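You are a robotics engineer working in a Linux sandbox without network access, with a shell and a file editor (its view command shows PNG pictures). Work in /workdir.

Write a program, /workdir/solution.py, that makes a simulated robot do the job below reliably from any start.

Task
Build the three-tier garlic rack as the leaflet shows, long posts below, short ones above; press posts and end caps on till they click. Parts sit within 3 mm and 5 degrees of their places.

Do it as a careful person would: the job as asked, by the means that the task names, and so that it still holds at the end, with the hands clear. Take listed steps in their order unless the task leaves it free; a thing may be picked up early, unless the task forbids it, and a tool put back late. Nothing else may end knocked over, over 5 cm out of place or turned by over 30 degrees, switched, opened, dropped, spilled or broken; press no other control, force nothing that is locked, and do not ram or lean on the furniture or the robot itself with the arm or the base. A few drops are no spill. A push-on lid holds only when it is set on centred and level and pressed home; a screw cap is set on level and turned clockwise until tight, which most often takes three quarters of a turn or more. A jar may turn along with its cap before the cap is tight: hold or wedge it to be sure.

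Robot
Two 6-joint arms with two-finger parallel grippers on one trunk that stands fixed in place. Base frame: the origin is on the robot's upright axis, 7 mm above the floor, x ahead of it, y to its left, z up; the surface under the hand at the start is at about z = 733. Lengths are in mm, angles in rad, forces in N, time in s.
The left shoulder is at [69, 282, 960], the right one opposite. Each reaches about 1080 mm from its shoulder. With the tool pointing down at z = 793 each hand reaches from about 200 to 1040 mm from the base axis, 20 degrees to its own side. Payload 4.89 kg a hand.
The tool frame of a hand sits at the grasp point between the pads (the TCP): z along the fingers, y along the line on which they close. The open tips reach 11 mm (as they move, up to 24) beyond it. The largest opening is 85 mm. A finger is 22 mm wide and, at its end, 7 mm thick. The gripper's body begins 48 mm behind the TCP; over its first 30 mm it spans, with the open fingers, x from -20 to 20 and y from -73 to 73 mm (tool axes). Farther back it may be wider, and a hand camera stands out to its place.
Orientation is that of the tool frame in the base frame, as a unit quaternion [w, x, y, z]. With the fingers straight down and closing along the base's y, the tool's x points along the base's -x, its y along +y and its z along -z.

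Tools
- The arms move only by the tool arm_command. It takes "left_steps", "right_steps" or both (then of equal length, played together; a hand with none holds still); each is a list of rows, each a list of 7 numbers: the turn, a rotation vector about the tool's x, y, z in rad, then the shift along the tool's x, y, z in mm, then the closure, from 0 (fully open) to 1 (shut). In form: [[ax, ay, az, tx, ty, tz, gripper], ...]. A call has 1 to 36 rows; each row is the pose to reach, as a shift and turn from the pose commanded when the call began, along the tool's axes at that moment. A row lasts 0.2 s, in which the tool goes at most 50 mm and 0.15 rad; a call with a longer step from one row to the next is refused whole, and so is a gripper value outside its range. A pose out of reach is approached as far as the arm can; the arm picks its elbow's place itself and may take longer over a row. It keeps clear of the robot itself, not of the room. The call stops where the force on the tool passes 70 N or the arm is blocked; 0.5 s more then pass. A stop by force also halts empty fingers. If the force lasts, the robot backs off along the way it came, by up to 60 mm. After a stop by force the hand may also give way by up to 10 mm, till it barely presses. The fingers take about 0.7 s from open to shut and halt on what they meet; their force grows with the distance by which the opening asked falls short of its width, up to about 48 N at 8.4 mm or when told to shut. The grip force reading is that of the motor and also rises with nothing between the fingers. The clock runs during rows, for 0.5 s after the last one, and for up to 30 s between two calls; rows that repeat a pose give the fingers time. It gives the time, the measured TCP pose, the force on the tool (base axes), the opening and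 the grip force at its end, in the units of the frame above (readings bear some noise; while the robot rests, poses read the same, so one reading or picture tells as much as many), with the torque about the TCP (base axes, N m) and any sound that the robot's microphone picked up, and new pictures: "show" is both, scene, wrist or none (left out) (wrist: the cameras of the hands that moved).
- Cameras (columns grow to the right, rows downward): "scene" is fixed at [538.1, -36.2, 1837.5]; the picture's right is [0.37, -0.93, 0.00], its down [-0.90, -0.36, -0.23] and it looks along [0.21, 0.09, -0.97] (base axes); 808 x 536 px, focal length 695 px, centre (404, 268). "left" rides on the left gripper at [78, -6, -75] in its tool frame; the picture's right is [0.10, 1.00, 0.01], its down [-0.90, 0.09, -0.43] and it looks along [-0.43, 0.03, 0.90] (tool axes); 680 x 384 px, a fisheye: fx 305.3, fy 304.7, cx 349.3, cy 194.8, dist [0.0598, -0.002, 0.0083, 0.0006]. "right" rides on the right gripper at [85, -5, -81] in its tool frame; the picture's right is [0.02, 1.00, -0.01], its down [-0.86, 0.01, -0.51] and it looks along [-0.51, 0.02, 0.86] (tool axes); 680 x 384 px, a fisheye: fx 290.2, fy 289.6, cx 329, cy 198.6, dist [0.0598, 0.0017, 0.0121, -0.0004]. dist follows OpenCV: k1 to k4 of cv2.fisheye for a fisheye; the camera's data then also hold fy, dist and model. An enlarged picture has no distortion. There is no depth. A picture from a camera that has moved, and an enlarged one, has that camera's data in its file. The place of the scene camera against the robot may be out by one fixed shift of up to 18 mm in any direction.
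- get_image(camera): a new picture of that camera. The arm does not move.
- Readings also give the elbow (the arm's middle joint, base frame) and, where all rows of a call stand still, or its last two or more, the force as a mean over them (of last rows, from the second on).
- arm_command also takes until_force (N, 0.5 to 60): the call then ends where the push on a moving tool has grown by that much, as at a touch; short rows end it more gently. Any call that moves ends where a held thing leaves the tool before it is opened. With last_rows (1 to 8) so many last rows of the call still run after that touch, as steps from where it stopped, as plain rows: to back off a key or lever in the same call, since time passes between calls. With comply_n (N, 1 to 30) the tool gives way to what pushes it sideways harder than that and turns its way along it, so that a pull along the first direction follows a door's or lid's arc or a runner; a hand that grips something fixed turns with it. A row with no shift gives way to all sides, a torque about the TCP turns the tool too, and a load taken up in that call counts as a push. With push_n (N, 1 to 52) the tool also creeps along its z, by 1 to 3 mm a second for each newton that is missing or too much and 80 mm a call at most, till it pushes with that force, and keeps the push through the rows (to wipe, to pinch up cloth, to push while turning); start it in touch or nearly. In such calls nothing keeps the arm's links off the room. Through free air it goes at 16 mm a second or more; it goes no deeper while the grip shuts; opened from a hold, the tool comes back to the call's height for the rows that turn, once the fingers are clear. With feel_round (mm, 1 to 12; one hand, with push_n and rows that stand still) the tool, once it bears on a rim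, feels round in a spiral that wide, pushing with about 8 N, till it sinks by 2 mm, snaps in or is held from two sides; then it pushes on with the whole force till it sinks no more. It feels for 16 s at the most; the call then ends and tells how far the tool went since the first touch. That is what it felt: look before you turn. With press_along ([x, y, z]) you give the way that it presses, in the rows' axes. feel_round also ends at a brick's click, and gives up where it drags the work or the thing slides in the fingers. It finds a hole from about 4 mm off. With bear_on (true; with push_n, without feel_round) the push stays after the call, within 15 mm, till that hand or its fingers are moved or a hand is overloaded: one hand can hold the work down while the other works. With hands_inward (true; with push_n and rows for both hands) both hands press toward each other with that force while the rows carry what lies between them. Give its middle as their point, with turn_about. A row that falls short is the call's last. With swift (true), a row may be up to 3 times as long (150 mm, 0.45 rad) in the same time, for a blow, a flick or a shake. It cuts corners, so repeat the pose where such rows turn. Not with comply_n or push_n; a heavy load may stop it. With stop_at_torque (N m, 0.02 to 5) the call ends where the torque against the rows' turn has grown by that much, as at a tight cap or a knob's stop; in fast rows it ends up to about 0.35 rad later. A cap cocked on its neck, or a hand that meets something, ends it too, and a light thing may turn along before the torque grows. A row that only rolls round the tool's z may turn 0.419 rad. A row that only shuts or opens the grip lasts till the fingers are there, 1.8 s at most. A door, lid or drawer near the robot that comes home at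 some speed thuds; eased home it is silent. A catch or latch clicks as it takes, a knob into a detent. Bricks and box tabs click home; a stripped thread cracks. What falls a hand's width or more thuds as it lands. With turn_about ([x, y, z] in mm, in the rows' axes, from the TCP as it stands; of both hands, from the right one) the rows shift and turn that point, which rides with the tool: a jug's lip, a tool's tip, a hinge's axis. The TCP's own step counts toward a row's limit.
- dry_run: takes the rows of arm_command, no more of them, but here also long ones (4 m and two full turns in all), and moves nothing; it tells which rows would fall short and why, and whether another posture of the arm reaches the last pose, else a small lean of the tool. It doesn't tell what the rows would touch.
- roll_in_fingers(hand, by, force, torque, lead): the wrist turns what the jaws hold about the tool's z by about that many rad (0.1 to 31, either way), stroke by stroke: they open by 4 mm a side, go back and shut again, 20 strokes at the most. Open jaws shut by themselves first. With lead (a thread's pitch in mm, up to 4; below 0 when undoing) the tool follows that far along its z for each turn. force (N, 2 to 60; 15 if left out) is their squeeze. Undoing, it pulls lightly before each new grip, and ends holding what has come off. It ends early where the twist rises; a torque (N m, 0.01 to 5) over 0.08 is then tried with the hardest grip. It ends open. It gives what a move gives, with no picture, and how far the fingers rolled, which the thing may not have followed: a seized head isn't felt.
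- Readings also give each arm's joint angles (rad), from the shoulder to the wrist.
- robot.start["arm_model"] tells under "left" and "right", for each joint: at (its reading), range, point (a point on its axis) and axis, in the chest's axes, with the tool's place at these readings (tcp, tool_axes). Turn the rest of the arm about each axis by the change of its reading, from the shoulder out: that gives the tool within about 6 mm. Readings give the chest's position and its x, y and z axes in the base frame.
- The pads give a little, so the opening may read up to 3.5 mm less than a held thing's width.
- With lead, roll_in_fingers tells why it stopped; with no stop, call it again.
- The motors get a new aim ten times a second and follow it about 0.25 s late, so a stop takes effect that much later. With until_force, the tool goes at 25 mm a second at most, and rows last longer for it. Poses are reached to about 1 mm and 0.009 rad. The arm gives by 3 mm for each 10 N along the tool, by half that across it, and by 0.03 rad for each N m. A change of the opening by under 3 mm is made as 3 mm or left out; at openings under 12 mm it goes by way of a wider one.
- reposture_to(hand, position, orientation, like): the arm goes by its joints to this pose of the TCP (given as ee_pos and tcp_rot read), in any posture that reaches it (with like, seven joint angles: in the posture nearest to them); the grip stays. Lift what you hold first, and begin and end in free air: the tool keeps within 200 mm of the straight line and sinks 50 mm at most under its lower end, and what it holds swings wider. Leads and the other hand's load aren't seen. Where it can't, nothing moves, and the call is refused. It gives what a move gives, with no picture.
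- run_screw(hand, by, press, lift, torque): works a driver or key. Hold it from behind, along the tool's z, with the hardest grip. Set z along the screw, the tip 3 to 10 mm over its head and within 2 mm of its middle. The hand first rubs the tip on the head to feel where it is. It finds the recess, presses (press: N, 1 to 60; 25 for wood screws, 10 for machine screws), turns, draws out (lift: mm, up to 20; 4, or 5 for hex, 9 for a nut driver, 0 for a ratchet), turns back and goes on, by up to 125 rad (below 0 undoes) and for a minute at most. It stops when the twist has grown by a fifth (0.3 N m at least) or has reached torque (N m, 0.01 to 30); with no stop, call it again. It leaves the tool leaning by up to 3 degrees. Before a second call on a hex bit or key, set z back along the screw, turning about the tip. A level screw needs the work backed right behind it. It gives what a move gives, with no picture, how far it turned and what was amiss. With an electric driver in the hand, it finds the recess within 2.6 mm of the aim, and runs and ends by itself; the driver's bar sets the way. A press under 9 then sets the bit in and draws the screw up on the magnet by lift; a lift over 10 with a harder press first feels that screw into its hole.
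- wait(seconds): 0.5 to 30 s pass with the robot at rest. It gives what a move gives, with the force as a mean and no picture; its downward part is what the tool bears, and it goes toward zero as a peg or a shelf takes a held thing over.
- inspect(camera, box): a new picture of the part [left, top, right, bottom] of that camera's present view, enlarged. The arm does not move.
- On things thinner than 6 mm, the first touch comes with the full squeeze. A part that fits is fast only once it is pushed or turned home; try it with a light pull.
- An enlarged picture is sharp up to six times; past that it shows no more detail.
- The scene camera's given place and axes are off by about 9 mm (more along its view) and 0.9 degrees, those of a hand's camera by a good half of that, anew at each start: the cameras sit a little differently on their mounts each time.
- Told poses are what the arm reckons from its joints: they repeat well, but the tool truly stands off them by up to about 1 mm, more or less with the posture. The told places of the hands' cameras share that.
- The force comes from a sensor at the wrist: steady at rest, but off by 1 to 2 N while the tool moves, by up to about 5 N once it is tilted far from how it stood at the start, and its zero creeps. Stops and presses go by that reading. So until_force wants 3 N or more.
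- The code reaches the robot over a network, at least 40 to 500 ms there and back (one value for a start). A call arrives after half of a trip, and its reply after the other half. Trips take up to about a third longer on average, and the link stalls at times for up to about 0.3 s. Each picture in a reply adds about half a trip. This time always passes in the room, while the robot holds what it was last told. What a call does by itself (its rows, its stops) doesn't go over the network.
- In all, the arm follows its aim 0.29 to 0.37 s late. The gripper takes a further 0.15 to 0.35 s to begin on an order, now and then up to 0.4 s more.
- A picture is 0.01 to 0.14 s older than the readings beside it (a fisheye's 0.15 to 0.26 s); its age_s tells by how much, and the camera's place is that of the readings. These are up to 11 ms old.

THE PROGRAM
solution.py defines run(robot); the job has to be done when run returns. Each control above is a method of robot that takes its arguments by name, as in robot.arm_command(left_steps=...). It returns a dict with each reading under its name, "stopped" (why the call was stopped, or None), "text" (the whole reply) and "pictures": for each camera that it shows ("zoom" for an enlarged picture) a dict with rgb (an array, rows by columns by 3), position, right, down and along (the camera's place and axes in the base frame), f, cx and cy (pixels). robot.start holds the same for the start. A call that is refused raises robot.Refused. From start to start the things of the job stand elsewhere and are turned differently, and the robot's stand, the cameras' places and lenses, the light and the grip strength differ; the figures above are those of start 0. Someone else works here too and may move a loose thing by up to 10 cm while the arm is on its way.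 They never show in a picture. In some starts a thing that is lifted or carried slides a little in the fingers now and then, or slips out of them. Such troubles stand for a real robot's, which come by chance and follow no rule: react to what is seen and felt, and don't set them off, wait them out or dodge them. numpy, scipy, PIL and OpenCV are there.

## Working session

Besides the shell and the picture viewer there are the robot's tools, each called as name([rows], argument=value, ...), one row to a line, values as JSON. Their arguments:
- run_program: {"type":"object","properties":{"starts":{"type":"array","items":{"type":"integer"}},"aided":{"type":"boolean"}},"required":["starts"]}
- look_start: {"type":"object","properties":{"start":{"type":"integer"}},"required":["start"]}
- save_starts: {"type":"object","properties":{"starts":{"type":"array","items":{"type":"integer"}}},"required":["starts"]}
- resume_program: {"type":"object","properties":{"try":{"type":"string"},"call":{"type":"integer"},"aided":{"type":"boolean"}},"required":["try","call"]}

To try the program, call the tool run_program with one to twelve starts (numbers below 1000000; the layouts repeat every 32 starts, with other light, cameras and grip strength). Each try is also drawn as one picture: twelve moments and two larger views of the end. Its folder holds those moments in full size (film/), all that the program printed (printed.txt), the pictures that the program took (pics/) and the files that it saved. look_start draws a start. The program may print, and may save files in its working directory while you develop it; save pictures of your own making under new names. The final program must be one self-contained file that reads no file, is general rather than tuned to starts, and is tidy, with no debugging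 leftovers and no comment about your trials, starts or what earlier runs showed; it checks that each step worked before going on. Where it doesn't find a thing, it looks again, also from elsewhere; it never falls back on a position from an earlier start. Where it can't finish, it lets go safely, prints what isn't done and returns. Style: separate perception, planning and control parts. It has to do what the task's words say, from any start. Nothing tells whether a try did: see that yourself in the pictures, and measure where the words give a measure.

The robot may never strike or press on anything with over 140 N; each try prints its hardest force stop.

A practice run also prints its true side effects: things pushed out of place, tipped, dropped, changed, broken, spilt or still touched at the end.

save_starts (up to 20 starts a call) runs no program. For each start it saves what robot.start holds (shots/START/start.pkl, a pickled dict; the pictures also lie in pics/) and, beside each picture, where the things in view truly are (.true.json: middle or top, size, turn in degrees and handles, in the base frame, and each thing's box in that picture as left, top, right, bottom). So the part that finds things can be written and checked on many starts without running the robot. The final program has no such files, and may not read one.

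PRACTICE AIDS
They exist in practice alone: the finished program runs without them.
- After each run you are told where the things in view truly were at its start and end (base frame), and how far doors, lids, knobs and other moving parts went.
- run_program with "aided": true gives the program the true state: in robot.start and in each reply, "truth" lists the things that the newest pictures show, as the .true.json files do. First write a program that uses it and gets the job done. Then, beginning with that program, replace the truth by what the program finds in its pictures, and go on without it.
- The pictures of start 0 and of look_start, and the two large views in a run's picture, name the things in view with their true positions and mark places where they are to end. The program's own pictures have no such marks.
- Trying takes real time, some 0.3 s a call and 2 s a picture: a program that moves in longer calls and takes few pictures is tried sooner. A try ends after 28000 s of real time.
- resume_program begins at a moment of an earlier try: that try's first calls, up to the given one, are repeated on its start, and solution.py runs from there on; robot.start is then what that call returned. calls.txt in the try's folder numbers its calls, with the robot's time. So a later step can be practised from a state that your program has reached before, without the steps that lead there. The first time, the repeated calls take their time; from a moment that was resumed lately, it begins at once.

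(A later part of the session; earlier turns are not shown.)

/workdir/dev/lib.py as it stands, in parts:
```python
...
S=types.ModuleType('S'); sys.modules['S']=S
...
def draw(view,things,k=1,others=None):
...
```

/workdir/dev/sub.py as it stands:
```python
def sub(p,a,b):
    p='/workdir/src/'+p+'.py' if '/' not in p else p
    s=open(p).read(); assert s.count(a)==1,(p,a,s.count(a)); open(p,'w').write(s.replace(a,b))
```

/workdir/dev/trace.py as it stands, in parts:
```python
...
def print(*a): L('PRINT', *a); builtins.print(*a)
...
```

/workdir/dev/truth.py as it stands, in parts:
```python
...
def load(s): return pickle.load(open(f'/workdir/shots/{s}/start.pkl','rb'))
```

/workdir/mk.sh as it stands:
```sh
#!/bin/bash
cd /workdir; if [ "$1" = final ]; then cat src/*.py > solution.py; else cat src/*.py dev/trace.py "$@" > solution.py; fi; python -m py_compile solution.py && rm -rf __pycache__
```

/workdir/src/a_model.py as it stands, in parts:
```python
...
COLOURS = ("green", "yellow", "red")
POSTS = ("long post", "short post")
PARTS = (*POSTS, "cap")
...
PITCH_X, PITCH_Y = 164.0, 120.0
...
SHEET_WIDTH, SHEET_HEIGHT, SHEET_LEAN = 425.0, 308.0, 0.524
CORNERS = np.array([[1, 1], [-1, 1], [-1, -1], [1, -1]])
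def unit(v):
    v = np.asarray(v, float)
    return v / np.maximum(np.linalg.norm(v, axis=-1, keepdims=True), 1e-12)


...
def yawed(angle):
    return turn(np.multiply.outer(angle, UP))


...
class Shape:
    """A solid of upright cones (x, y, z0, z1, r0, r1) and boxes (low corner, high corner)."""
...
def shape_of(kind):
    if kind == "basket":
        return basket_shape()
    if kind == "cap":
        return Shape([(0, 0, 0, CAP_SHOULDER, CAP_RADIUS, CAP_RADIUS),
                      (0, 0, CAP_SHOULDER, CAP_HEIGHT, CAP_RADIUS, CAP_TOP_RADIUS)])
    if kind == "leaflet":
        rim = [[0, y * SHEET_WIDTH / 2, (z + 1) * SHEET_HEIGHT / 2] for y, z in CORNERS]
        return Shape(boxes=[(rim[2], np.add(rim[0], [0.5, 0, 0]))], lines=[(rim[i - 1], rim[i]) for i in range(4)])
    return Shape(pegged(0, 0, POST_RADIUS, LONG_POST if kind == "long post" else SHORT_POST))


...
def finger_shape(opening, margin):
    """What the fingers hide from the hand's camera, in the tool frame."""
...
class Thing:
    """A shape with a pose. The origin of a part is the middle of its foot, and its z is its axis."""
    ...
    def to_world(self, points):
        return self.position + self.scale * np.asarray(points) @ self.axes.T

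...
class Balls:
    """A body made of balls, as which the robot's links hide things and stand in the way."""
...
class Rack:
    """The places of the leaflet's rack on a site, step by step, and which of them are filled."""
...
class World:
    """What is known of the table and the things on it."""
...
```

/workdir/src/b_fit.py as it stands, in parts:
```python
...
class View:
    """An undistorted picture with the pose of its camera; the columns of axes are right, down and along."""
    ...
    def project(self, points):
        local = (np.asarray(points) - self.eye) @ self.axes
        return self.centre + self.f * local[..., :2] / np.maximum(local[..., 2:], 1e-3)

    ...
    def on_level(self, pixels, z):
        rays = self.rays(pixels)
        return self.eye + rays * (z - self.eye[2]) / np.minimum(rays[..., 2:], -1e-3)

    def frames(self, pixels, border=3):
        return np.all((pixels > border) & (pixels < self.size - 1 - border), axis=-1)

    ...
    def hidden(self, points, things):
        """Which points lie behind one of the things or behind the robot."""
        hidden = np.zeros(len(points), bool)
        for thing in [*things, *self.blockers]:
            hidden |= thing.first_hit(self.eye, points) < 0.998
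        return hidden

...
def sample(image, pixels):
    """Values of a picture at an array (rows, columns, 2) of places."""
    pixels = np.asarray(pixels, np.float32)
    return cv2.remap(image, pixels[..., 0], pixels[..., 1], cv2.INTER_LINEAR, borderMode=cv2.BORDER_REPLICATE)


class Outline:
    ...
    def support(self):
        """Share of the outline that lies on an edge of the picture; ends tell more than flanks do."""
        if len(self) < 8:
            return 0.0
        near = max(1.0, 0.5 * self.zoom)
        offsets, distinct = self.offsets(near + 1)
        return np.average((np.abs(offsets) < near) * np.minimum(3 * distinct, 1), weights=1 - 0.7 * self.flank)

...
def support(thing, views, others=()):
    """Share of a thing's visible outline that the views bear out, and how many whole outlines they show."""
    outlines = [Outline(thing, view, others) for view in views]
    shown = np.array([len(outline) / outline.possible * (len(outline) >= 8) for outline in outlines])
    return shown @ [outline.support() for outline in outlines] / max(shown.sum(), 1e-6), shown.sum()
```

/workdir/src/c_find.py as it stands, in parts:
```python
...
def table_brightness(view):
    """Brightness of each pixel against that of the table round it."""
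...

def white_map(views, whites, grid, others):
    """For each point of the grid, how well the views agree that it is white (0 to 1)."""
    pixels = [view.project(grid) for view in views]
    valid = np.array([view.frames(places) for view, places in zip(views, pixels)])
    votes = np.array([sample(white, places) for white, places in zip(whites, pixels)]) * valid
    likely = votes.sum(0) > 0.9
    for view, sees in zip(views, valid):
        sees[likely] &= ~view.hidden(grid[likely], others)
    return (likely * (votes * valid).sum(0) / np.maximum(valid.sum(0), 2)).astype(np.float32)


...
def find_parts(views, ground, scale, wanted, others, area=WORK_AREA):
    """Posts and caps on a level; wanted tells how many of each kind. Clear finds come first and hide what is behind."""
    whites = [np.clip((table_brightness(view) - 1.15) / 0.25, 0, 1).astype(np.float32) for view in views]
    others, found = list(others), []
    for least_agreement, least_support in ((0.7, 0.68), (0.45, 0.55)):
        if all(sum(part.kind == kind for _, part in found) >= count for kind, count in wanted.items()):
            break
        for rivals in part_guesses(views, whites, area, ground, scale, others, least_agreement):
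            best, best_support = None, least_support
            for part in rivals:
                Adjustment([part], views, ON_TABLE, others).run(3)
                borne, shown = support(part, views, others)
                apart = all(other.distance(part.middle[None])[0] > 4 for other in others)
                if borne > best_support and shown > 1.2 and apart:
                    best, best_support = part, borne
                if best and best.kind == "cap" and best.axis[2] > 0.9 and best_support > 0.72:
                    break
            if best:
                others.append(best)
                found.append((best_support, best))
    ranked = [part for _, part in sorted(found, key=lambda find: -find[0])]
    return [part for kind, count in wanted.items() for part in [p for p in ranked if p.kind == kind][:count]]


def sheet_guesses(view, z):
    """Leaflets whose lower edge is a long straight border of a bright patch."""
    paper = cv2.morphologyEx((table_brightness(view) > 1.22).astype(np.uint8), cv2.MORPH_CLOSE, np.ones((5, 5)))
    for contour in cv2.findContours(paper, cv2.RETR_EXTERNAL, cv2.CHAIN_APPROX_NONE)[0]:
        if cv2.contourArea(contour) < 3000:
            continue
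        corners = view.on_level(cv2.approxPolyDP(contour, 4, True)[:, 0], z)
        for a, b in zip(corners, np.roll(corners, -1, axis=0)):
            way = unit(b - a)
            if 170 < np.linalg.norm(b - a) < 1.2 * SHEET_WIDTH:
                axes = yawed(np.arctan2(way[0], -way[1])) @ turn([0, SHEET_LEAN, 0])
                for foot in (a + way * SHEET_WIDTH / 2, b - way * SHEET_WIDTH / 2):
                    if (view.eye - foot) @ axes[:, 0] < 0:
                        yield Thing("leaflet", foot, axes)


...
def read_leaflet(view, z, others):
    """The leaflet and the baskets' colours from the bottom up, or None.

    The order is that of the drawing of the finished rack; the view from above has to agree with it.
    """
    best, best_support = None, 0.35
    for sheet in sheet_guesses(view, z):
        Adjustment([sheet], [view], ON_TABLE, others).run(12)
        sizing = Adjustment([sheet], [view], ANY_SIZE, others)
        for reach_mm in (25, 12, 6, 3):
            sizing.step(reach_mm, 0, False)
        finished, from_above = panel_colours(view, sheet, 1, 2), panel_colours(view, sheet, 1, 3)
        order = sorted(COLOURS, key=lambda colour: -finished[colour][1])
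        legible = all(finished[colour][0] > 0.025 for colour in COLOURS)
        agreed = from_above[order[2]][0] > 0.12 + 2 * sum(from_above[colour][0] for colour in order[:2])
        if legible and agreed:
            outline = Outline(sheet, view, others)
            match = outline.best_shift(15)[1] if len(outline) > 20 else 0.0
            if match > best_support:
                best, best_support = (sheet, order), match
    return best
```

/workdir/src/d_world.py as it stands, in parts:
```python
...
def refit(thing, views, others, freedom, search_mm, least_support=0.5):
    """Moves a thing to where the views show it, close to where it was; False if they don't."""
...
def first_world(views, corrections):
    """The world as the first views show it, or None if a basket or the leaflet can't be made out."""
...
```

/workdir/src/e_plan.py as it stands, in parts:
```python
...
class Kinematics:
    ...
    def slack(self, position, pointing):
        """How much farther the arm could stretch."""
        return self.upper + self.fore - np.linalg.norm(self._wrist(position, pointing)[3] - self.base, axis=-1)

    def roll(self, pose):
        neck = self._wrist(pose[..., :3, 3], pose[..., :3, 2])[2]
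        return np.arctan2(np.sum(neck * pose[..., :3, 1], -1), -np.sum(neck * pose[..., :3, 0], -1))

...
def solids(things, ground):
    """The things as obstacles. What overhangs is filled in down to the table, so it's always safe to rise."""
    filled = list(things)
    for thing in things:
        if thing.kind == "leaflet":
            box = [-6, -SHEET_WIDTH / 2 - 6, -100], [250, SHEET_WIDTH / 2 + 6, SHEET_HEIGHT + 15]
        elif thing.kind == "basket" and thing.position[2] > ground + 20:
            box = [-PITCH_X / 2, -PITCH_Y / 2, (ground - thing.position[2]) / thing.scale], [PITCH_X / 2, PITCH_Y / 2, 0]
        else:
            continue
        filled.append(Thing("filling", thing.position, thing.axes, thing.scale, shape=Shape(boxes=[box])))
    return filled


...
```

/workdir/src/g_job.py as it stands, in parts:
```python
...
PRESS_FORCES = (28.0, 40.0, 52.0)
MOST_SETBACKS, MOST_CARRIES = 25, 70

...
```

View /workdir/runs/008_start0/film.png

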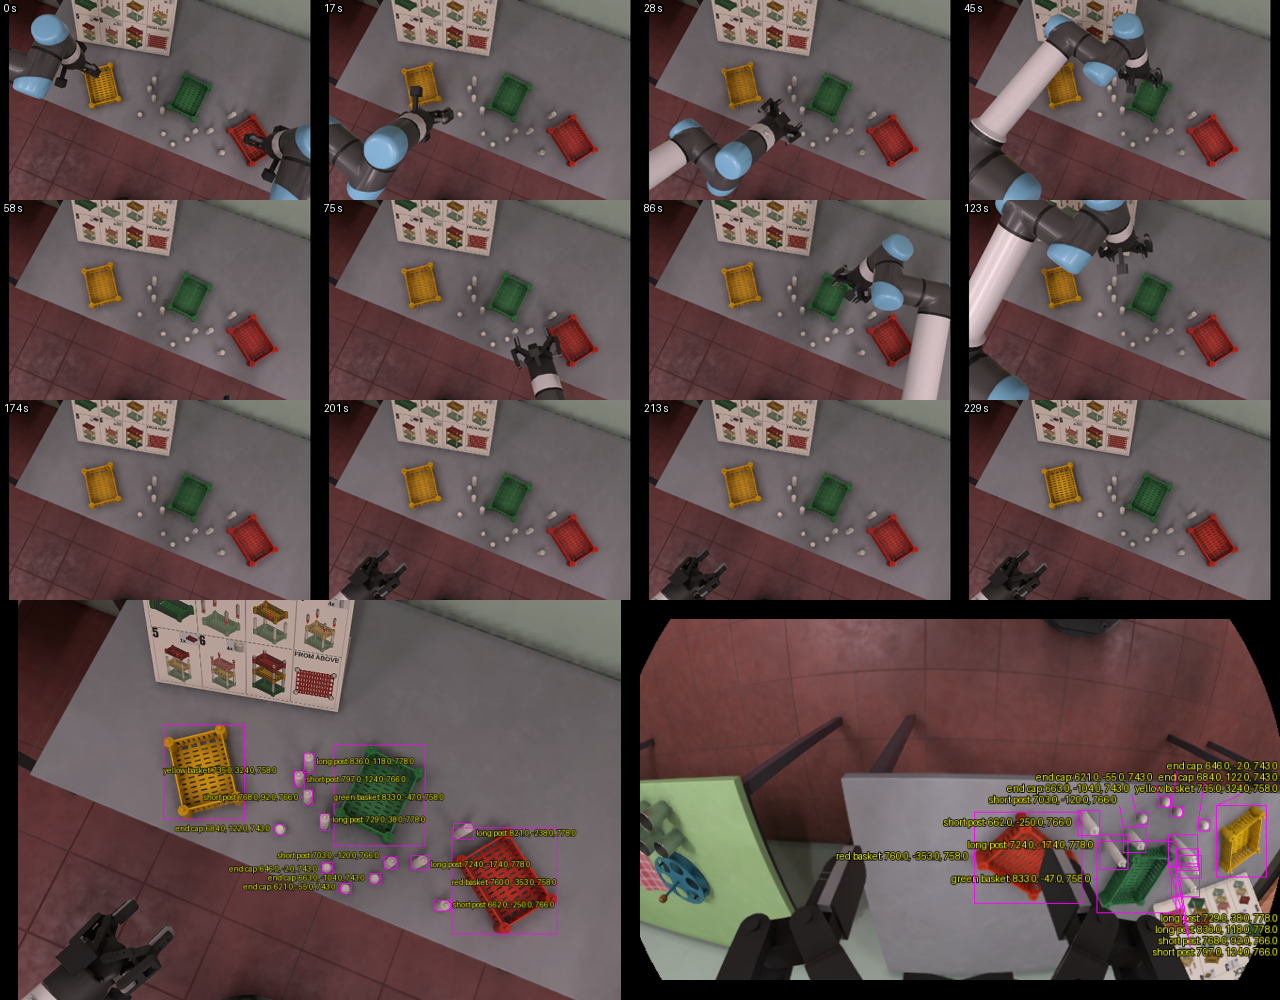

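```bash
cd /workdir/dev && python - <<'EOF'
from sub import sub
sub('e_plan','right = unit(np.cross(along, yawed(heading)[:, 0]))','right = unit(np.cross(yawed(heading)[:, 0], along))')
sub('e_plan','''"""A tool pose whose camera looks at the aim from as near to the eye as the arm gets, its top toward the heading."""''','''"""A tool pose whose camera, facing the heading, looks at the aim from as near to the eye as the arm gets."""''')
sub('e_plan','''        shares = np.clip([(25 - self.slack(position, pointing)) / 21, (np.abs(self.roll(pose)) - 2.6) / 0.42,
''','''        slack = self.slack(position, pointing)
        shares = np.clip([(25 - slack) / 21, (slack - 450) / 80, (np.abs(self.roll(pose)) - 2.6) / 0.42,
''')
EOF
cat >> lib.py <<'EOF'
def replay(run):
    """list of (record, View, World) of a traced run"""
    import json
    out=[]; R=pickle.load(open(f'/workdir/runs/{run}/views.pkl','rb')); files=sorted(glob.glob(f'/workdir/runs/{run}/pics/*_zoom.png'),key=lambda f:int(f.split('/')[-1].split('_')[0]))
    for r,f in zip(R,files): r['file']=f
    return {r['n']:r for r in R if 'file' in r}
def view(r,corr=None):
    pic=dict(r['pic'],rgb=cv2.imread(r['file'])[:,:,::-1]); c=r['cam']
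    b=[S.Balls(*x) for x in r['balls']] if c=='scene' else [S.Thing('fingers',r['arms'][c][0][:3,3],r['arms'][c][0][:3,:3],shape=S.finger_shape(round(r['arms'][c][1]),1))]
    return S.View(c,pic,r['corr'] if corr is None else corr[c],b)
def world(r):
    w=r['world']; W=S.World(w['ground'],w['scale'],S.Thing(*w['leaflet']),w['order'],[S.Thing(*t) for t in w['loose']],w['outline'])
    if w['base']: W.rack=S.Rack(S.Thing(*w['base']),w['order']); W.rack.built=[W.rack.places[i] for i in w['built']]
    return W
def held(r):
    h=r['arms'][r['cam']][2]; return h and S.Thing(*h)
def tile(ims,cols,w,out='/workdir/dev/t.jpg',labels=None):
    cells=[]
    for i,im in enumerate(ims):
        k=w/max(im.shape[:2]); im=cv2.resize(im,None,fx=k,fy=k,interpolation=cv2.INTER_AREA); c=np.zeros((w,w,3),np.uint8); c[:im.shape[0],:im.shape[1]]=im[:w,:w]
        if labels: cv2.putText(c,str(labels[i]),(4,16),0,.55,(0,255,255),1,cv2.LINE_AA)
        cells.append(c)
    while len(cells)%cols: cells.append(0*cells[0])
    cv2.imwrite(out,np.vstack([np.hstack(cells[i:i+cols]) for i in range(0,len(cells),cols)]))
EOF
cat > t1.py <<'EOF'
from lib import *
R=replay('008_start0'); V=[view(r) for r in list(R.values())[:7]]
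corr={c:np.zeros(6) for c in ('scene','left','right')}
w=S.first_world(V,corr)
for xy in ((662,-250),(703,-120)):
    p=S.Thing('short post',[*xy,w.ground],scale=w.scale); print(S.refit(p,V,w.things,S.ON_TABLE,3),S.support(p,V,w.things)); w.loose.append(p)
    print([(round(float(S.sample(S.table_brightness(v),v.project(p.to_world([[[5,0,59.8]]])))[0,0]),2),bool(v.frames(v.project(p.middle)))) for v in V])
tile([draw(v,w.things) for v in V],4,480)
EOF
python t1.py
```

```text
True (np.float64(0.7055231703100725), np.float64(4.561797752808989))
[(1.2, True), (1.1, True), (1.05, False), (1.29, True), (1.71, True), (1.0, False), (1.2, True)]
True (np.float64(0.8769693581741049), np.float64(5.4941176470588236))
[(1.38, True), (1.16, True), (0.82, False), (0.83, True), (1.52, True), (1.08, False), (1.18, True)]
```

View /workdir/dev/t.jpg

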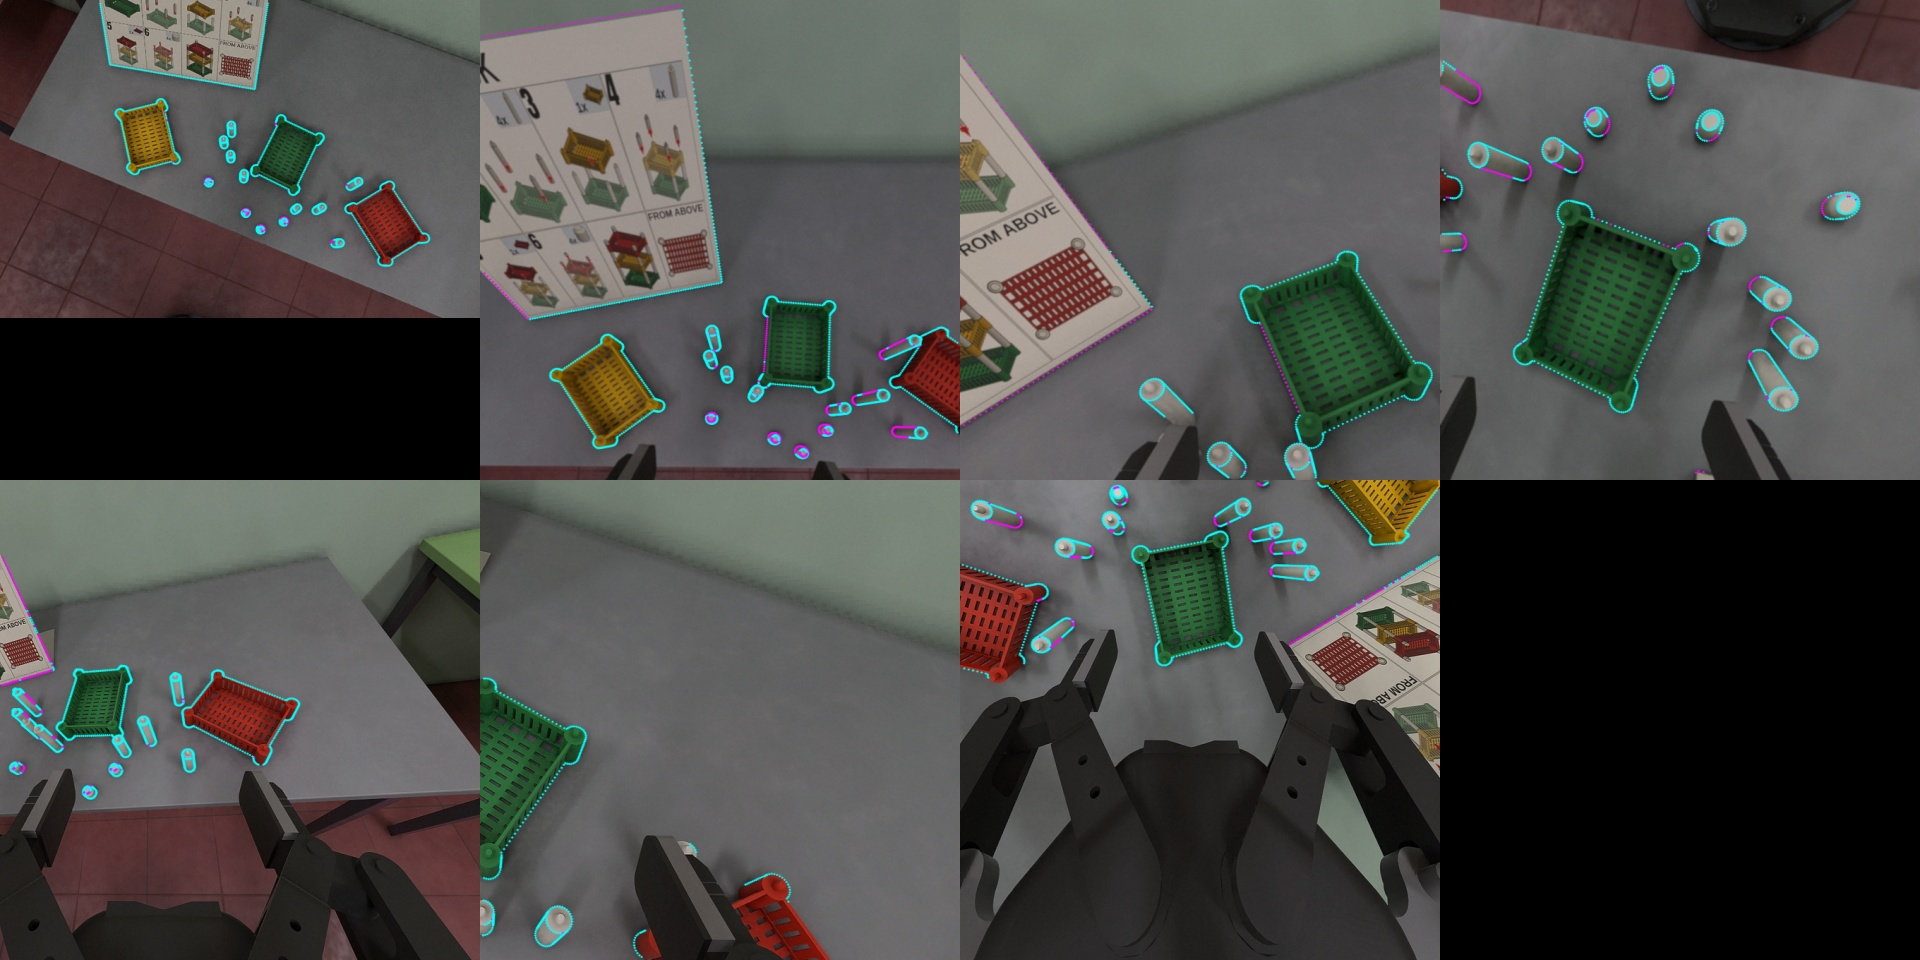

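```bash
cd /workdir/dev && python - <<'EOF'
from sub import sub
sub('g_job','np.c_[0.75 * CORNERS, [1] * 4]','np.c_[225 * CORNERS, [300] * 4]')
EOF
cat > t1.py <<'EOF'
from lib import *
R=replay('008_start0'); V=[view(r) for r in list(R.values())[:11]]
tile([cv2.applyColorMap(np.clip((S.table_brightness(v)-.7)*255,0,255).astype(np.uint8),cv2.COLORMAP_TURBO) for v in V],4,480)
EOF
python t1.py
```

```text
(no output)
```

View /workdir/dev/t.jpg

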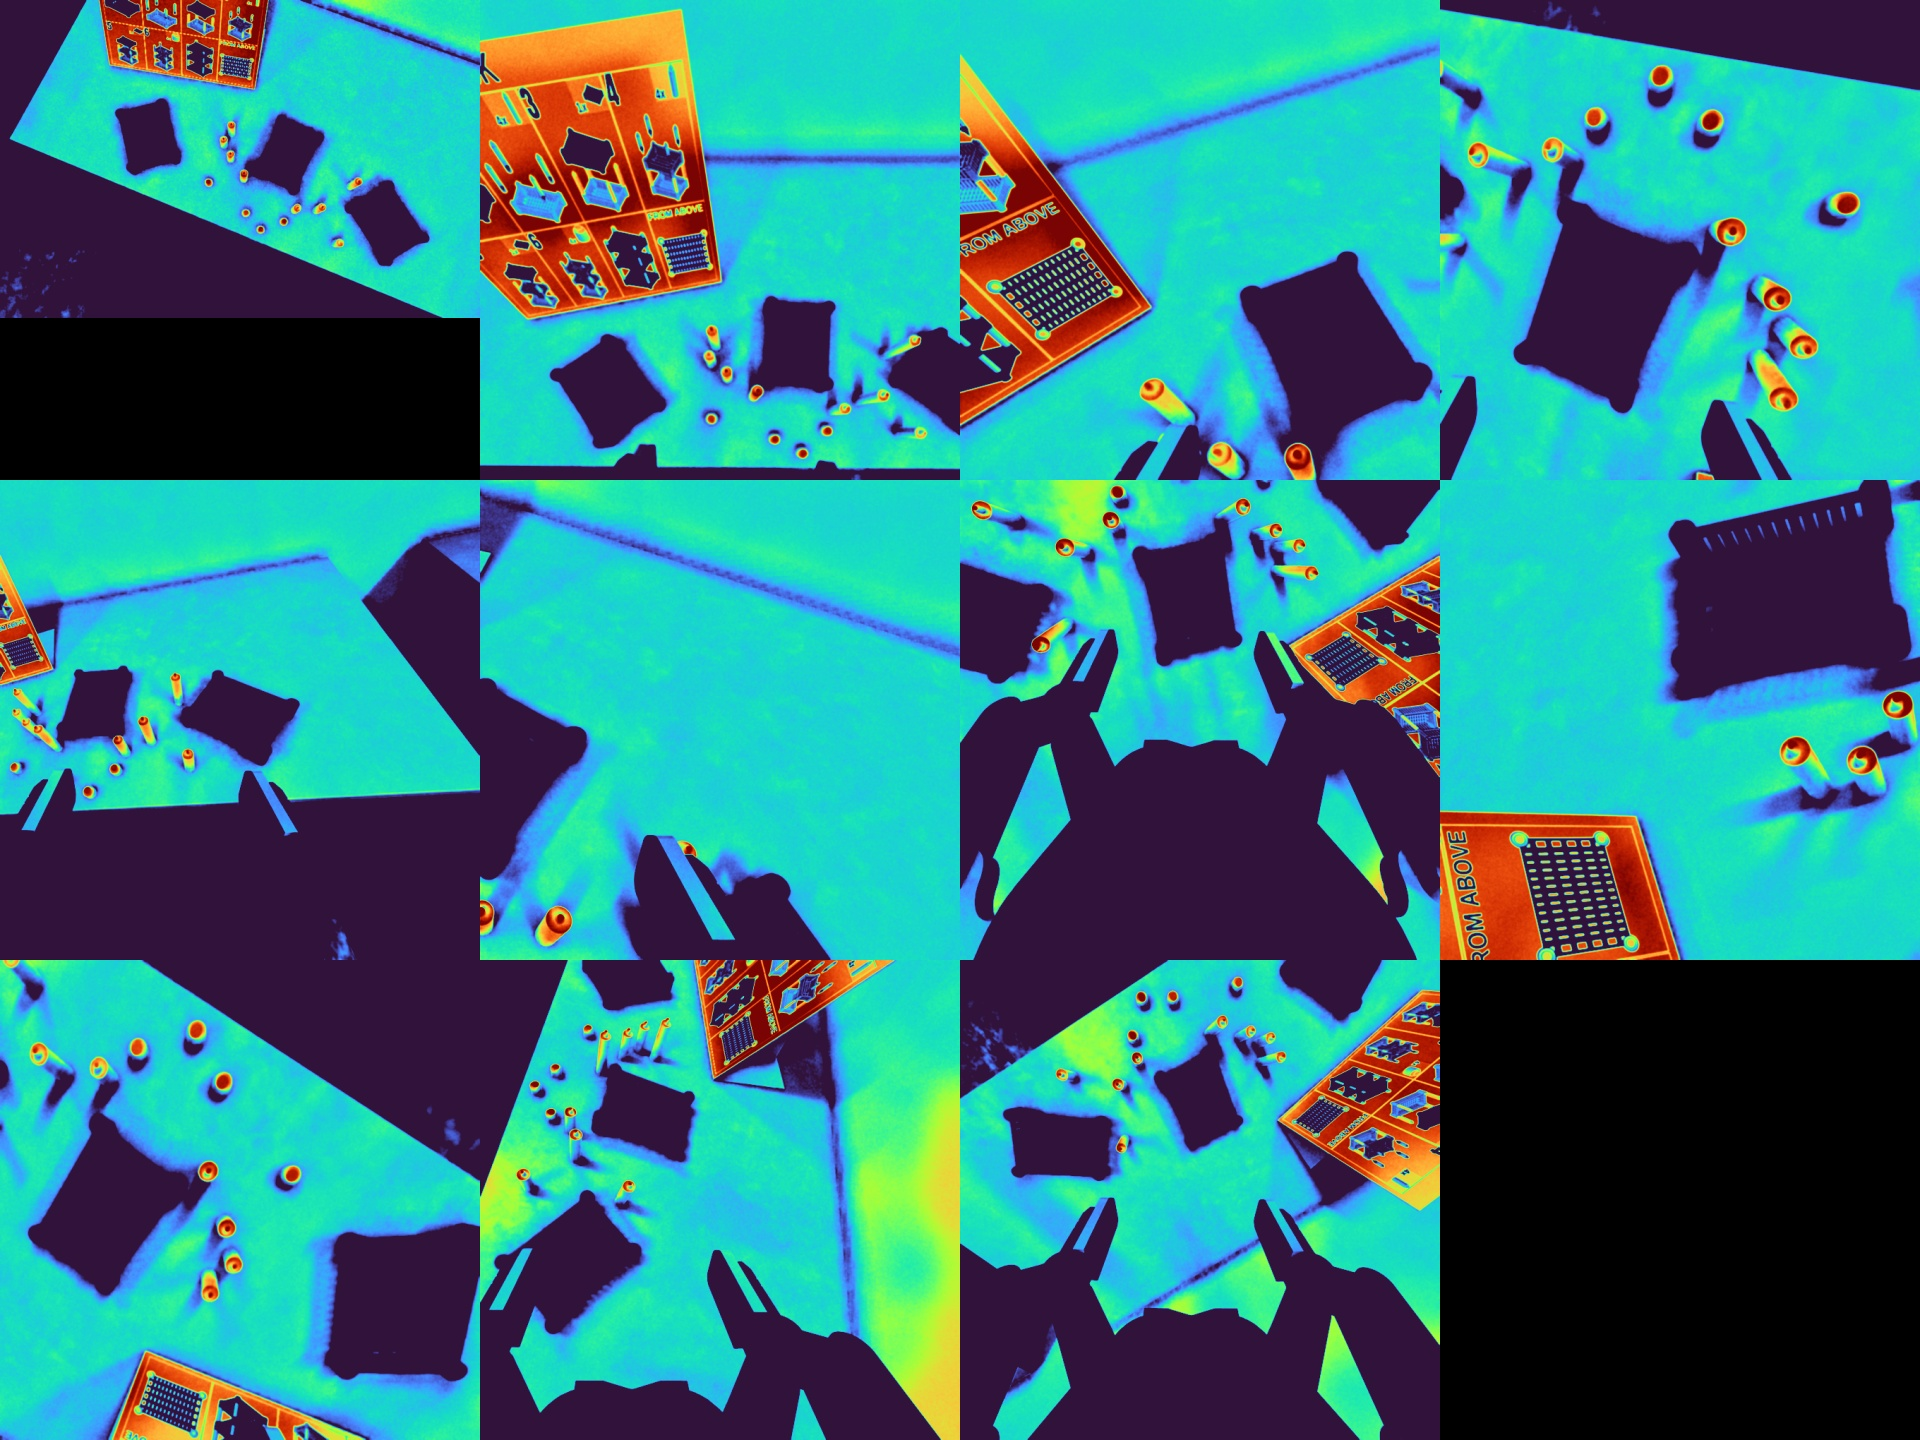

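```bash
cd /workdir/dev && cat > t1.py <<'EOF'
from lib import *
R=replay('008_start0'); V=[view(r) for r in list(R.values())[:7]]
corr={c:np.zeros(6) for c in ('scene','left','right')}
sup=S.support
def s2(t,v,o=()):
    r=sup(t,v,o)
    if t.kind in S.PARTS and (r[0]>.45 or t.position[1]<-100) and t.upright: print(t.kind,t.position,np.array(r))
    return r
S.support=s2
pk=S.peaks_of
def p2(sc,*a):
    r=pk(sc,*a); print('peaks',a,[(450+2.5*i,-800+2.5*j,round(float(sc[i,j]),2)) for i,j in np.array(pk(sc,.3,7,16)).tolist()]) if sc.shape[1]>600 else 0; return r
S.peaks_of=p2
w=S.first_world(V,corr)
EOF
python t1.py
```

```text
peaks (0.7, 7, 30) [(930.0, 510.0, 1.0), (935.0, 400.0, 1.0), (945.0, 427.5, 1.0), (920.0, 390.0, 1.0), (952.5, 410.0, 1.0), (915.0, 497.5, 1.0), (905.0, 380.0, 1.0), (972.5, 332.5, 1.0), (930.0, 417.5, 1.0), (915.0, 407.5, 0.99), (902.5, 485.0, 0.99), (967.5, 315.0, 0.99), (882.5, 462.5, 0.99), (1017.5, 125.0, 0.98), (952.5, 305.0, 0.98), (997.5, 230.0, 0.96)]
long post [910.184 495.704 733.855] [0.667 0.168]
long post [1011.9    124.338  733.855] [0.876 0.687]
short post [1017.5    125.     733.855] [0.643 0.671]
long post [997.939 121.444 733.855] [0.771 0.559]
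short post [994.961 120.713 733.855] [0.789 0.598]
long post [835.876 118.086 733.855] [0.896 5.737]
short post [835.997 118.184 733.855] [0.527 5.682]
long post [729.426  38.439 733.855] [0.915 5.806]
short post [729.324  38.495 733.855] [0.581 5.762]
long post [ 820.868 -236.885  733.855] [0.816 4.333]
short post [ 820.857 -236.962  733.855] [0.469 4.389]
long post [ 724.193 -173.463  733.855] [0.864 6.   ]
short post [ 724.084 -173.456  733.855] [0.457 6.   ]
peaks (0.7, 7, 30) [(917.5, 507.5, 1.0), (932.5, 402.5, 1.0), (932.5, 425.0, 1.0), (902.5, 495.0, 1.0), (915.0, 392.5, 1.0), (917.5, 415.0, 1.0), (960.0, 327.5, 1.0), (890.0, 482.5, 1.0), (930.0, 292.5, 0.99), (1005.0, 122.5, 0.98), (942.5, 305.0, 0.98), (982.5, 225.0, 0.98), (902.5, 405.0, 0.97), (910.0, 375.0, 0.96), (945.0, 197.5, 0.96), (942.5, 325.0, 0.95)]
long post [910.065 497.394 733.855] [0.491 0.196]
short post [908.233 504.165 733.855] [0.807 0.151]
long post [1002.223  122.351  733.855] [0.734 0.538]
short post [993.391 120.34  733.855] [0.81 0.61]
long post [993.999 120.629 733.855] [0.736 0.58 ]
short post [992.188 120.121 733.855] [0.857 0.653]
short post [767.871  92.238 733.855] [0.886 5.701]
peaks (0.7, 7, 30) [(967.5, 197.5, 0.99), (975.0, 165.0, 0.98), (947.5, 287.5, 0.98), (900.0, 507.5, 0.98), (937.5, 335.0, 0.98), (917.5, 427.5, 0.98), (977.5, 147.5, 0.98), (957.5, 240.0, 0.98), (922.5, 400.0, 0.98), (985.0, 120.0, 0.98), (912.5, 445.0, 0.98), (902.5, 490.0, 0.98), (945.0, 305.0, 0.97), (950.0, 270.0, 0.97), (925.0, 382.5, 0.97), (960.0, 222.5, 0.96)]
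cap [684.122 121.995 733.855] [0.666 4.128]
cap [620.937 -54.224 733.855] [0.716 4.   ]
cap [ 663.491 -103.217  733.855] [0.691 5.   ]
cap [646.227  -1.738 733.855] [0.687 3.   ]
peaks (0.45, 7, 30) [(930.0, 510.0, 1.0), (935.0, 400.0, 1.0), (945.0, 427.5, 1.0), (920.0, 390.0, 1.0), (952.5, 410.0, 1.0), (915.0, 497.5, 1.0), (905.0, 380.0, 1.0), (972.5, 332.5, 1.0), (930.0, 417.5, 1.0), (915.0, 407.5, 0.99), (902.5, 485.0, 0.99), (967.5, 315.0, 0.99), (882.5, 462.5, 0.99), (1017.5, 125.0, 0.98), (952.5, 305.0, 0.98), (997.5, 230.0, 0.96)]
long post [910.184 495.704 733.855] [0.667 0.168]
long post [1011.9    124.338  733.855] [0.876 0.687]
short post [1017.5    125.     733.855] [0.643 0.671]
long post [997.939 121.444 733.855] [0.771 0.559]
short post [994.961 120.713 733.855] [0.789 0.598]
peaks (0.45, 7, 30) [(917.5, 507.5, 1.0), (932.5, 402.5, 1.0), (932.5, 425.0, 1.0), (902.5, 495.0, 1.0), (915.0, 392.5, 1.0), (917.5, 415.0, 1.0), (960.0, 327.5, 1.0), (890.0, 482.5, 1.0), (930.0, 292.5, 0.99), (1005.0, 122.5, 0.98), (942.5, 305.0, 0.98), (982.5, 225.0, 0.98), (902.5, 405.0, 0.97), (910.0, 375.0, 0.96), (945.0, 197.5, 0.96), (942.5, 325.0, 0.95)]
long post [910.065 497.394 733.855] [0.491 0.196]
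short post [908.233 504.165 733.855] [0.807 0.151]
long post [1002.223  122.351  733.855] [0.734 0.538]
short post [993.391 120.34  733.855] [0.81 0.61]
long post [993.999 120.629 733.855] [0.736 0.58 ]
short post [992.188 120.121 733.855] [0.857 0.653]
short post [797.817 124.569 733.855] [0.849 4.763]
peaks (0.45, 7, 30) [(967.5, 197.5, 0.99), (975.0, 165.0, 0.98), (947.5, 287.5, 0.98), (900.0, 507.5, 0.98), (937.5, 335.0, 0.98), (917.5, 427.5, 0.98), (977.5, 147.5, 0.98), (957.5, 240.0, 0.98), (922.5, 400.0, 0.98), (985.0, 120.0, 0.98), (912.5, 445.0, 0.98), (902.5, 490.0, 0.98), (945.0, 305.0, 0.97), (950.0, 270.0, 0.97), (925.0, 382.5, 0.97), (960.0, 222.5, 0.96)]
cap [684.122 121.995 733.855] [0.666 4.128]
long post [ 661.433 -248.892  737.659] [0.305 4.18 ]
short post [ 661.342 -248.804  737.659] [0.477 4.484]
long post [ 650.09  -249.709  737.659] [0.199 4.085]
short post [ 651.981 -249.407  737.659] [0.202 4.495]
long post [ 661.433 -248.892  737.659] [0.305 4.18 ]
short post [ 661.342 -248.804  737.659] [0.477 4.484]
```

```bash
cd /workdir/dev && python - <<'EOF'
from sub import sub
sub('c_find','''def white_map(views, whites, grid, others):
    """For each point of the grid, how well the views agree that it is white (0 to 1)."""
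    pixels = [view.project(grid) for view in views]
    valid = np.array([view.frames(places) for view, places in zip(views, pixels)])
    votes = np.array([sample(white, places) for white, places in zip(whites, pixels)]) * valid
''','''def whiteness(view, ground, others):
    """How white each pixel is (0 to 1); negative where the leaflet or the robot leaves that open."""
    pixels = np.dstack(np.meshgrid(*(np.arange(1.5, size, 4) for size in view.size)))
    paper = [other for other in others if other.kind == "leaflet"]
    covered = view.hidden(view.on_level(pixels, ground).reshape(-1, 3), paper).reshape(pixels.shape[:2])
    covered = cv2.resize(covered.astype(np.float32), tuple(map(int, view.size))) > 0
    return np.where(covered, -1, np.clip((table_brightness(view) - 1.15) / 0.25, 0, 1)).astype(np.float32)


def white_map(views, whites, grid, others):
    """For each point of the grid, how well the views agree that it is white (0 to 1)."""
    pixels = [view.project(grid) for view in views]
    votes = np.array([sample(white, places) for white, places in zip(whites, pixels)])
    valid = np.array([view.frames(places) for view, places in zip(views, pixels)]) & (votes >= 0)
    votes *= valid
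''')
sub('c_find','''    whites = [np.clip((table_brightness(view) - 1.15) / 0.25, 0, 1).astype(np.float32) for view in views]
''','''    whites = [whiteness(view, ground, others) for view in views]
''')
sub('c_find','''                best, best_support = (sheet, order), match
''','''                stand = Thing("leaflet", sheet.position, sheet.axes, sheet.scale)
                best, best_support = (stand, order), match
''')
sub('c_find','''yield Thing("leaflet", foot, axes)''','''yield Thing("sheet", foot, axes)''')
sub('a_model','''    if kind == "leaflet":
''','''    if kind == "leaflet":  # the room that the sheet and its prop take up
        return Shape(boxes=[([-6, -SHEET_WIDTH / 2 - 6, -10], [200, SHEET_WIDTH / 2 + 30, SHEET_HEIGHT + 15])])
    if kind == "sheet":
''')
sub('e_plan','''        if thing.kind == "leaflet":
            box = [-6, -SHEET_WIDTH / 2 - 6, -100], [250, SHEET_WIDTH / 2 + 6, SHEET_HEIGHT + 15]
        elif thing.kind == "basket" and thing.position[2] > ground + 20:
            box = [-PITCH_X / 2, -PITCH_Y / 2, (ground - thing.position[2]) / thing.scale], [PITCH_X / 2, PITCH_Y / 2, 0]
        else:
            continue
        filled.append(Thing("filling", thing.position, thing.axes, thing.scale, shape=Shape(boxes=[box])))
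''','''        depth = (thing.position[2] - ground) / thing.scale
        if thing.kind == "basket" and depth > 20:
            box = [-PITCH_X / 2, -PITCH_Y / 2, -depth], [PITCH_X / 2, PITCH_Y / 2, 0]
            filled.append(Thing("filling", thing.position, thing.axes, thing.scale, shape=Shape(boxes=[box])))
''')
sub('g_job','MOST_SETBACKS, MOST_CARRIES = 25, 70','MOST_SETBACKS, MOST_CARRIES = 5, 70')
EOF
time python t1.py; cd ..; ./mk.sh
```

```text
peaks (0.7, 7, 30) [(830.0, 115.0, 0.91), (725.0, 37.5, 0.9), (817.5, -235.0, 0.9), (720.0, -172.5, 0.85), (762.5, 87.5, 0.6), (677.5, 115.0, 0.51), (790.0, 117.5, 0.51), (702.5, -115.0, 0.49), (652.5, -247.5, 0.45), (597.5, -85.0, 0.44), (615.0, -52.5, 0.37), (817.5, 102.5, 0.36)]
long post [835.876 118.086 733.855] [0.896 5.737]
short post [835.997 118.184 733.855] [0.527 5.682]
long post [729.426  38.439 733.855] [0.915 5.806]
short post [729.324  38.495 733.855] [0.581 5.762]
long post [ 820.868 -236.885  733.855] [0.816 4.333]
short post [ 820.857 -236.962  733.855] [0.469 4.389]
long post [ 724.193 -173.463  733.855] [0.864 6.   ]
short post [ 724.084 -173.456  733.855] [0.457 6.   ]
peaks (0.7, 7, 30) [(765.0, 90.0, 0.87), (795.0, 125.0, 0.85), (700.0, -120.0, 0.83), (657.5, -247.5, 0.72), (680.0, 117.5, 0.51), (647.5, 2.5, 0.47), (827.5, 110.0, 0.44), (627.5, -45.0, 0.39), (810.0, -232.5, 0.37), (712.5, -175.0, 0.37), (720.0, 37.5, 0.33), (665.0, -90.0, 0.31), (605.0, -75.0, 0.3)]
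short post [767.871  92.238 733.855] [0.886 5.701]
short post [797.817 124.569 733.855] [0.849 4.763]
long post [ 702.925 -119.615  733.855] [0.436 5.445]
short post [ 703.028 -119.601  733.855] [0.874 5.494]
long post [ 661.508 -248.865  733.855] [0.286 4.24 ]
short post [ 661.678 -248.736  733.855] [0.703 4.562]
peaks (0.7, 7, 30) [(682.5, 122.5, 0.95), (620.0, -55.0, 0.94), (662.5, -102.5, 0.94), (645.0, -2.5, 0.93)]
cap [684.122 121.995 733.855] [0.666 4.128]
cap [620.937 -54.224 733.855] [0.716 4.   ]
cap [ 663.491 -103.217  733.855] [0.691 5.   ]
cap [646.227  -1.738 733.855] [0.687 3.   ]
peaks (0.45, 7, 30) [(830.0, 115.0, 0.86), (815.0, -232.5, 0.82), (717.5, -172.5, 0.78), (722.5, 37.5, 0.77), (762.5, 87.5, 0.6), (677.5, 115.0, 0.51), (790.0, 117.5, 0.51), (702.5, -115.0, 0.49), (652.5, -247.5, 0.45), (597.5, -85.0, 0.44), (615.0, -52.5, 0.37), (817.5, 102.5, 0.36)]
short post [767.966  92.312 733.855] [0.869 3.396]
short post [797.879 124.635 733.855] [0.841 3.228]
long post [ 702.92  -119.625  733.855] [0.417 3.748]
short post [ 703.016 -119.602  733.855] [0.893 3.884]
long post [ 661.555 -248.823  733.855] [0.291 3.085]
short post [ 661.75  -248.789  733.855] [0.661 2.934]
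peaks (0.45, 7, 30) [(762.5, 87.5, 0.77), (792.5, 122.5, 0.73), (697.5, -120.0, 0.7), (655.0, -247.5, 0.65), (680.0, 117.5, 0.51), (647.5, 2.5, 0.47), (827.5, 110.0, 0.44), (627.5, -45.0, 0.39), (810.0, -232.5, 0.37), (712.5, -175.0, 0.37), (720.0, 37.5, 0.33), (665.0, -90.0, 0.31), (605.0, -75.0, 0.3)]
peaks (0.45, 7, 30) [(682.5, 122.5, 0.95), (655.0, -102.5, 0.34), (612.5, -52.5, 0.33)]
cap [684.122 121.995 733.855] [0.666 4.128]
real	0m9.182s
user	0m9.482s
sys	0m0.188s
```

run_program(starts=[0], aided=true)

```text
start 0: the program ran to its end; ended at 477 s after 190 calls; force stops 0; side effects: none; picture: runs/009_start0/film.png
truly, at the start (base frame, mm): green basket middle [833.0, -47.0, 758.0], turned -4.0 degrees; yellow basket middle [735.0, 324.0, 758.0], turned -143.0 degrees; red basket middle [760.0, -353.0, 758.0], turned -128.0 degrees; long post middle [729.0, 38.0, 778.0], turned 15.0 degrees; long post middle [724.0, -174.0, 778.0], turned 27.0 degrees; long post middle [836.0, 118.0, 778.0], turned -36.0 degrees; long post middle [821.0, -238.0, 778.0], turned -14.0 degrees; short post middle [662.0, -250.0, 766.0], turned 14.0 degrees; short post middle [703.0, -120.0, 766.0], turned 7.0 degrees; short post middle [768.0, 92.0, 766.0], turned 15.0 degrees; short post middle [797.0, 124.0, 766.0], turned -27.0 degrees; end cap middle [684.0, 122.0, 743.0], turned -15.0 degrees; end cap middle [621.0, -55.0, 743.0], turned 5.0 degrees; end cap middle [646.0, -2.0, 743.0], turned 15.0 degrees; end cap middle [663.0, -104.0, 743.0], turned 24.0 degrees; leaflet middle [1032.0, 337.0, 867.0], turned -78.0 degrees
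truly, at the end (base frame, mm): green basket middle [840.0, -48.0, 758.0], turned -6.0 degrees; yellow basket middle [841.0, -48.0, 879.0], turned 174.0 degrees; red basket middle [842.0, -48.0, 977.0], turned 174.0 degrees; long post middle [768.0, 17.0, 818.0], turned 11.0 degrees; long post middle [924.0, 1.0, 818.0], turned 36.0 degrees; long post middle [756.0, -97.0, 818.0], turned -57.0 degrees; long post middle [912.0, -113.0, 818.0], turned -6.0 degrees; short post middle [757.0, -97.0, 928.0], turned 23.0 degrees; short post middle [925.0, 1.0, 928.0], turned 16.0 degrees; short post middle [769.0, 17.0, 928.0], turned -6.0 degrees; short post middle [913.0, -113.0, 928.0], turned -47.0 degrees; end cap middle [769.0, 17.0, 1002.0], turned -51.0 degrees; end cap middle [925.0, 1.0, 1002.0], turned 0.0 degrees; end cap middle [758.0, -97.0, 1002.0], turned 23.0 degrees; end cap middle [914.0, -113.0, 1002.0], turned 32.0 degrees
[]
```

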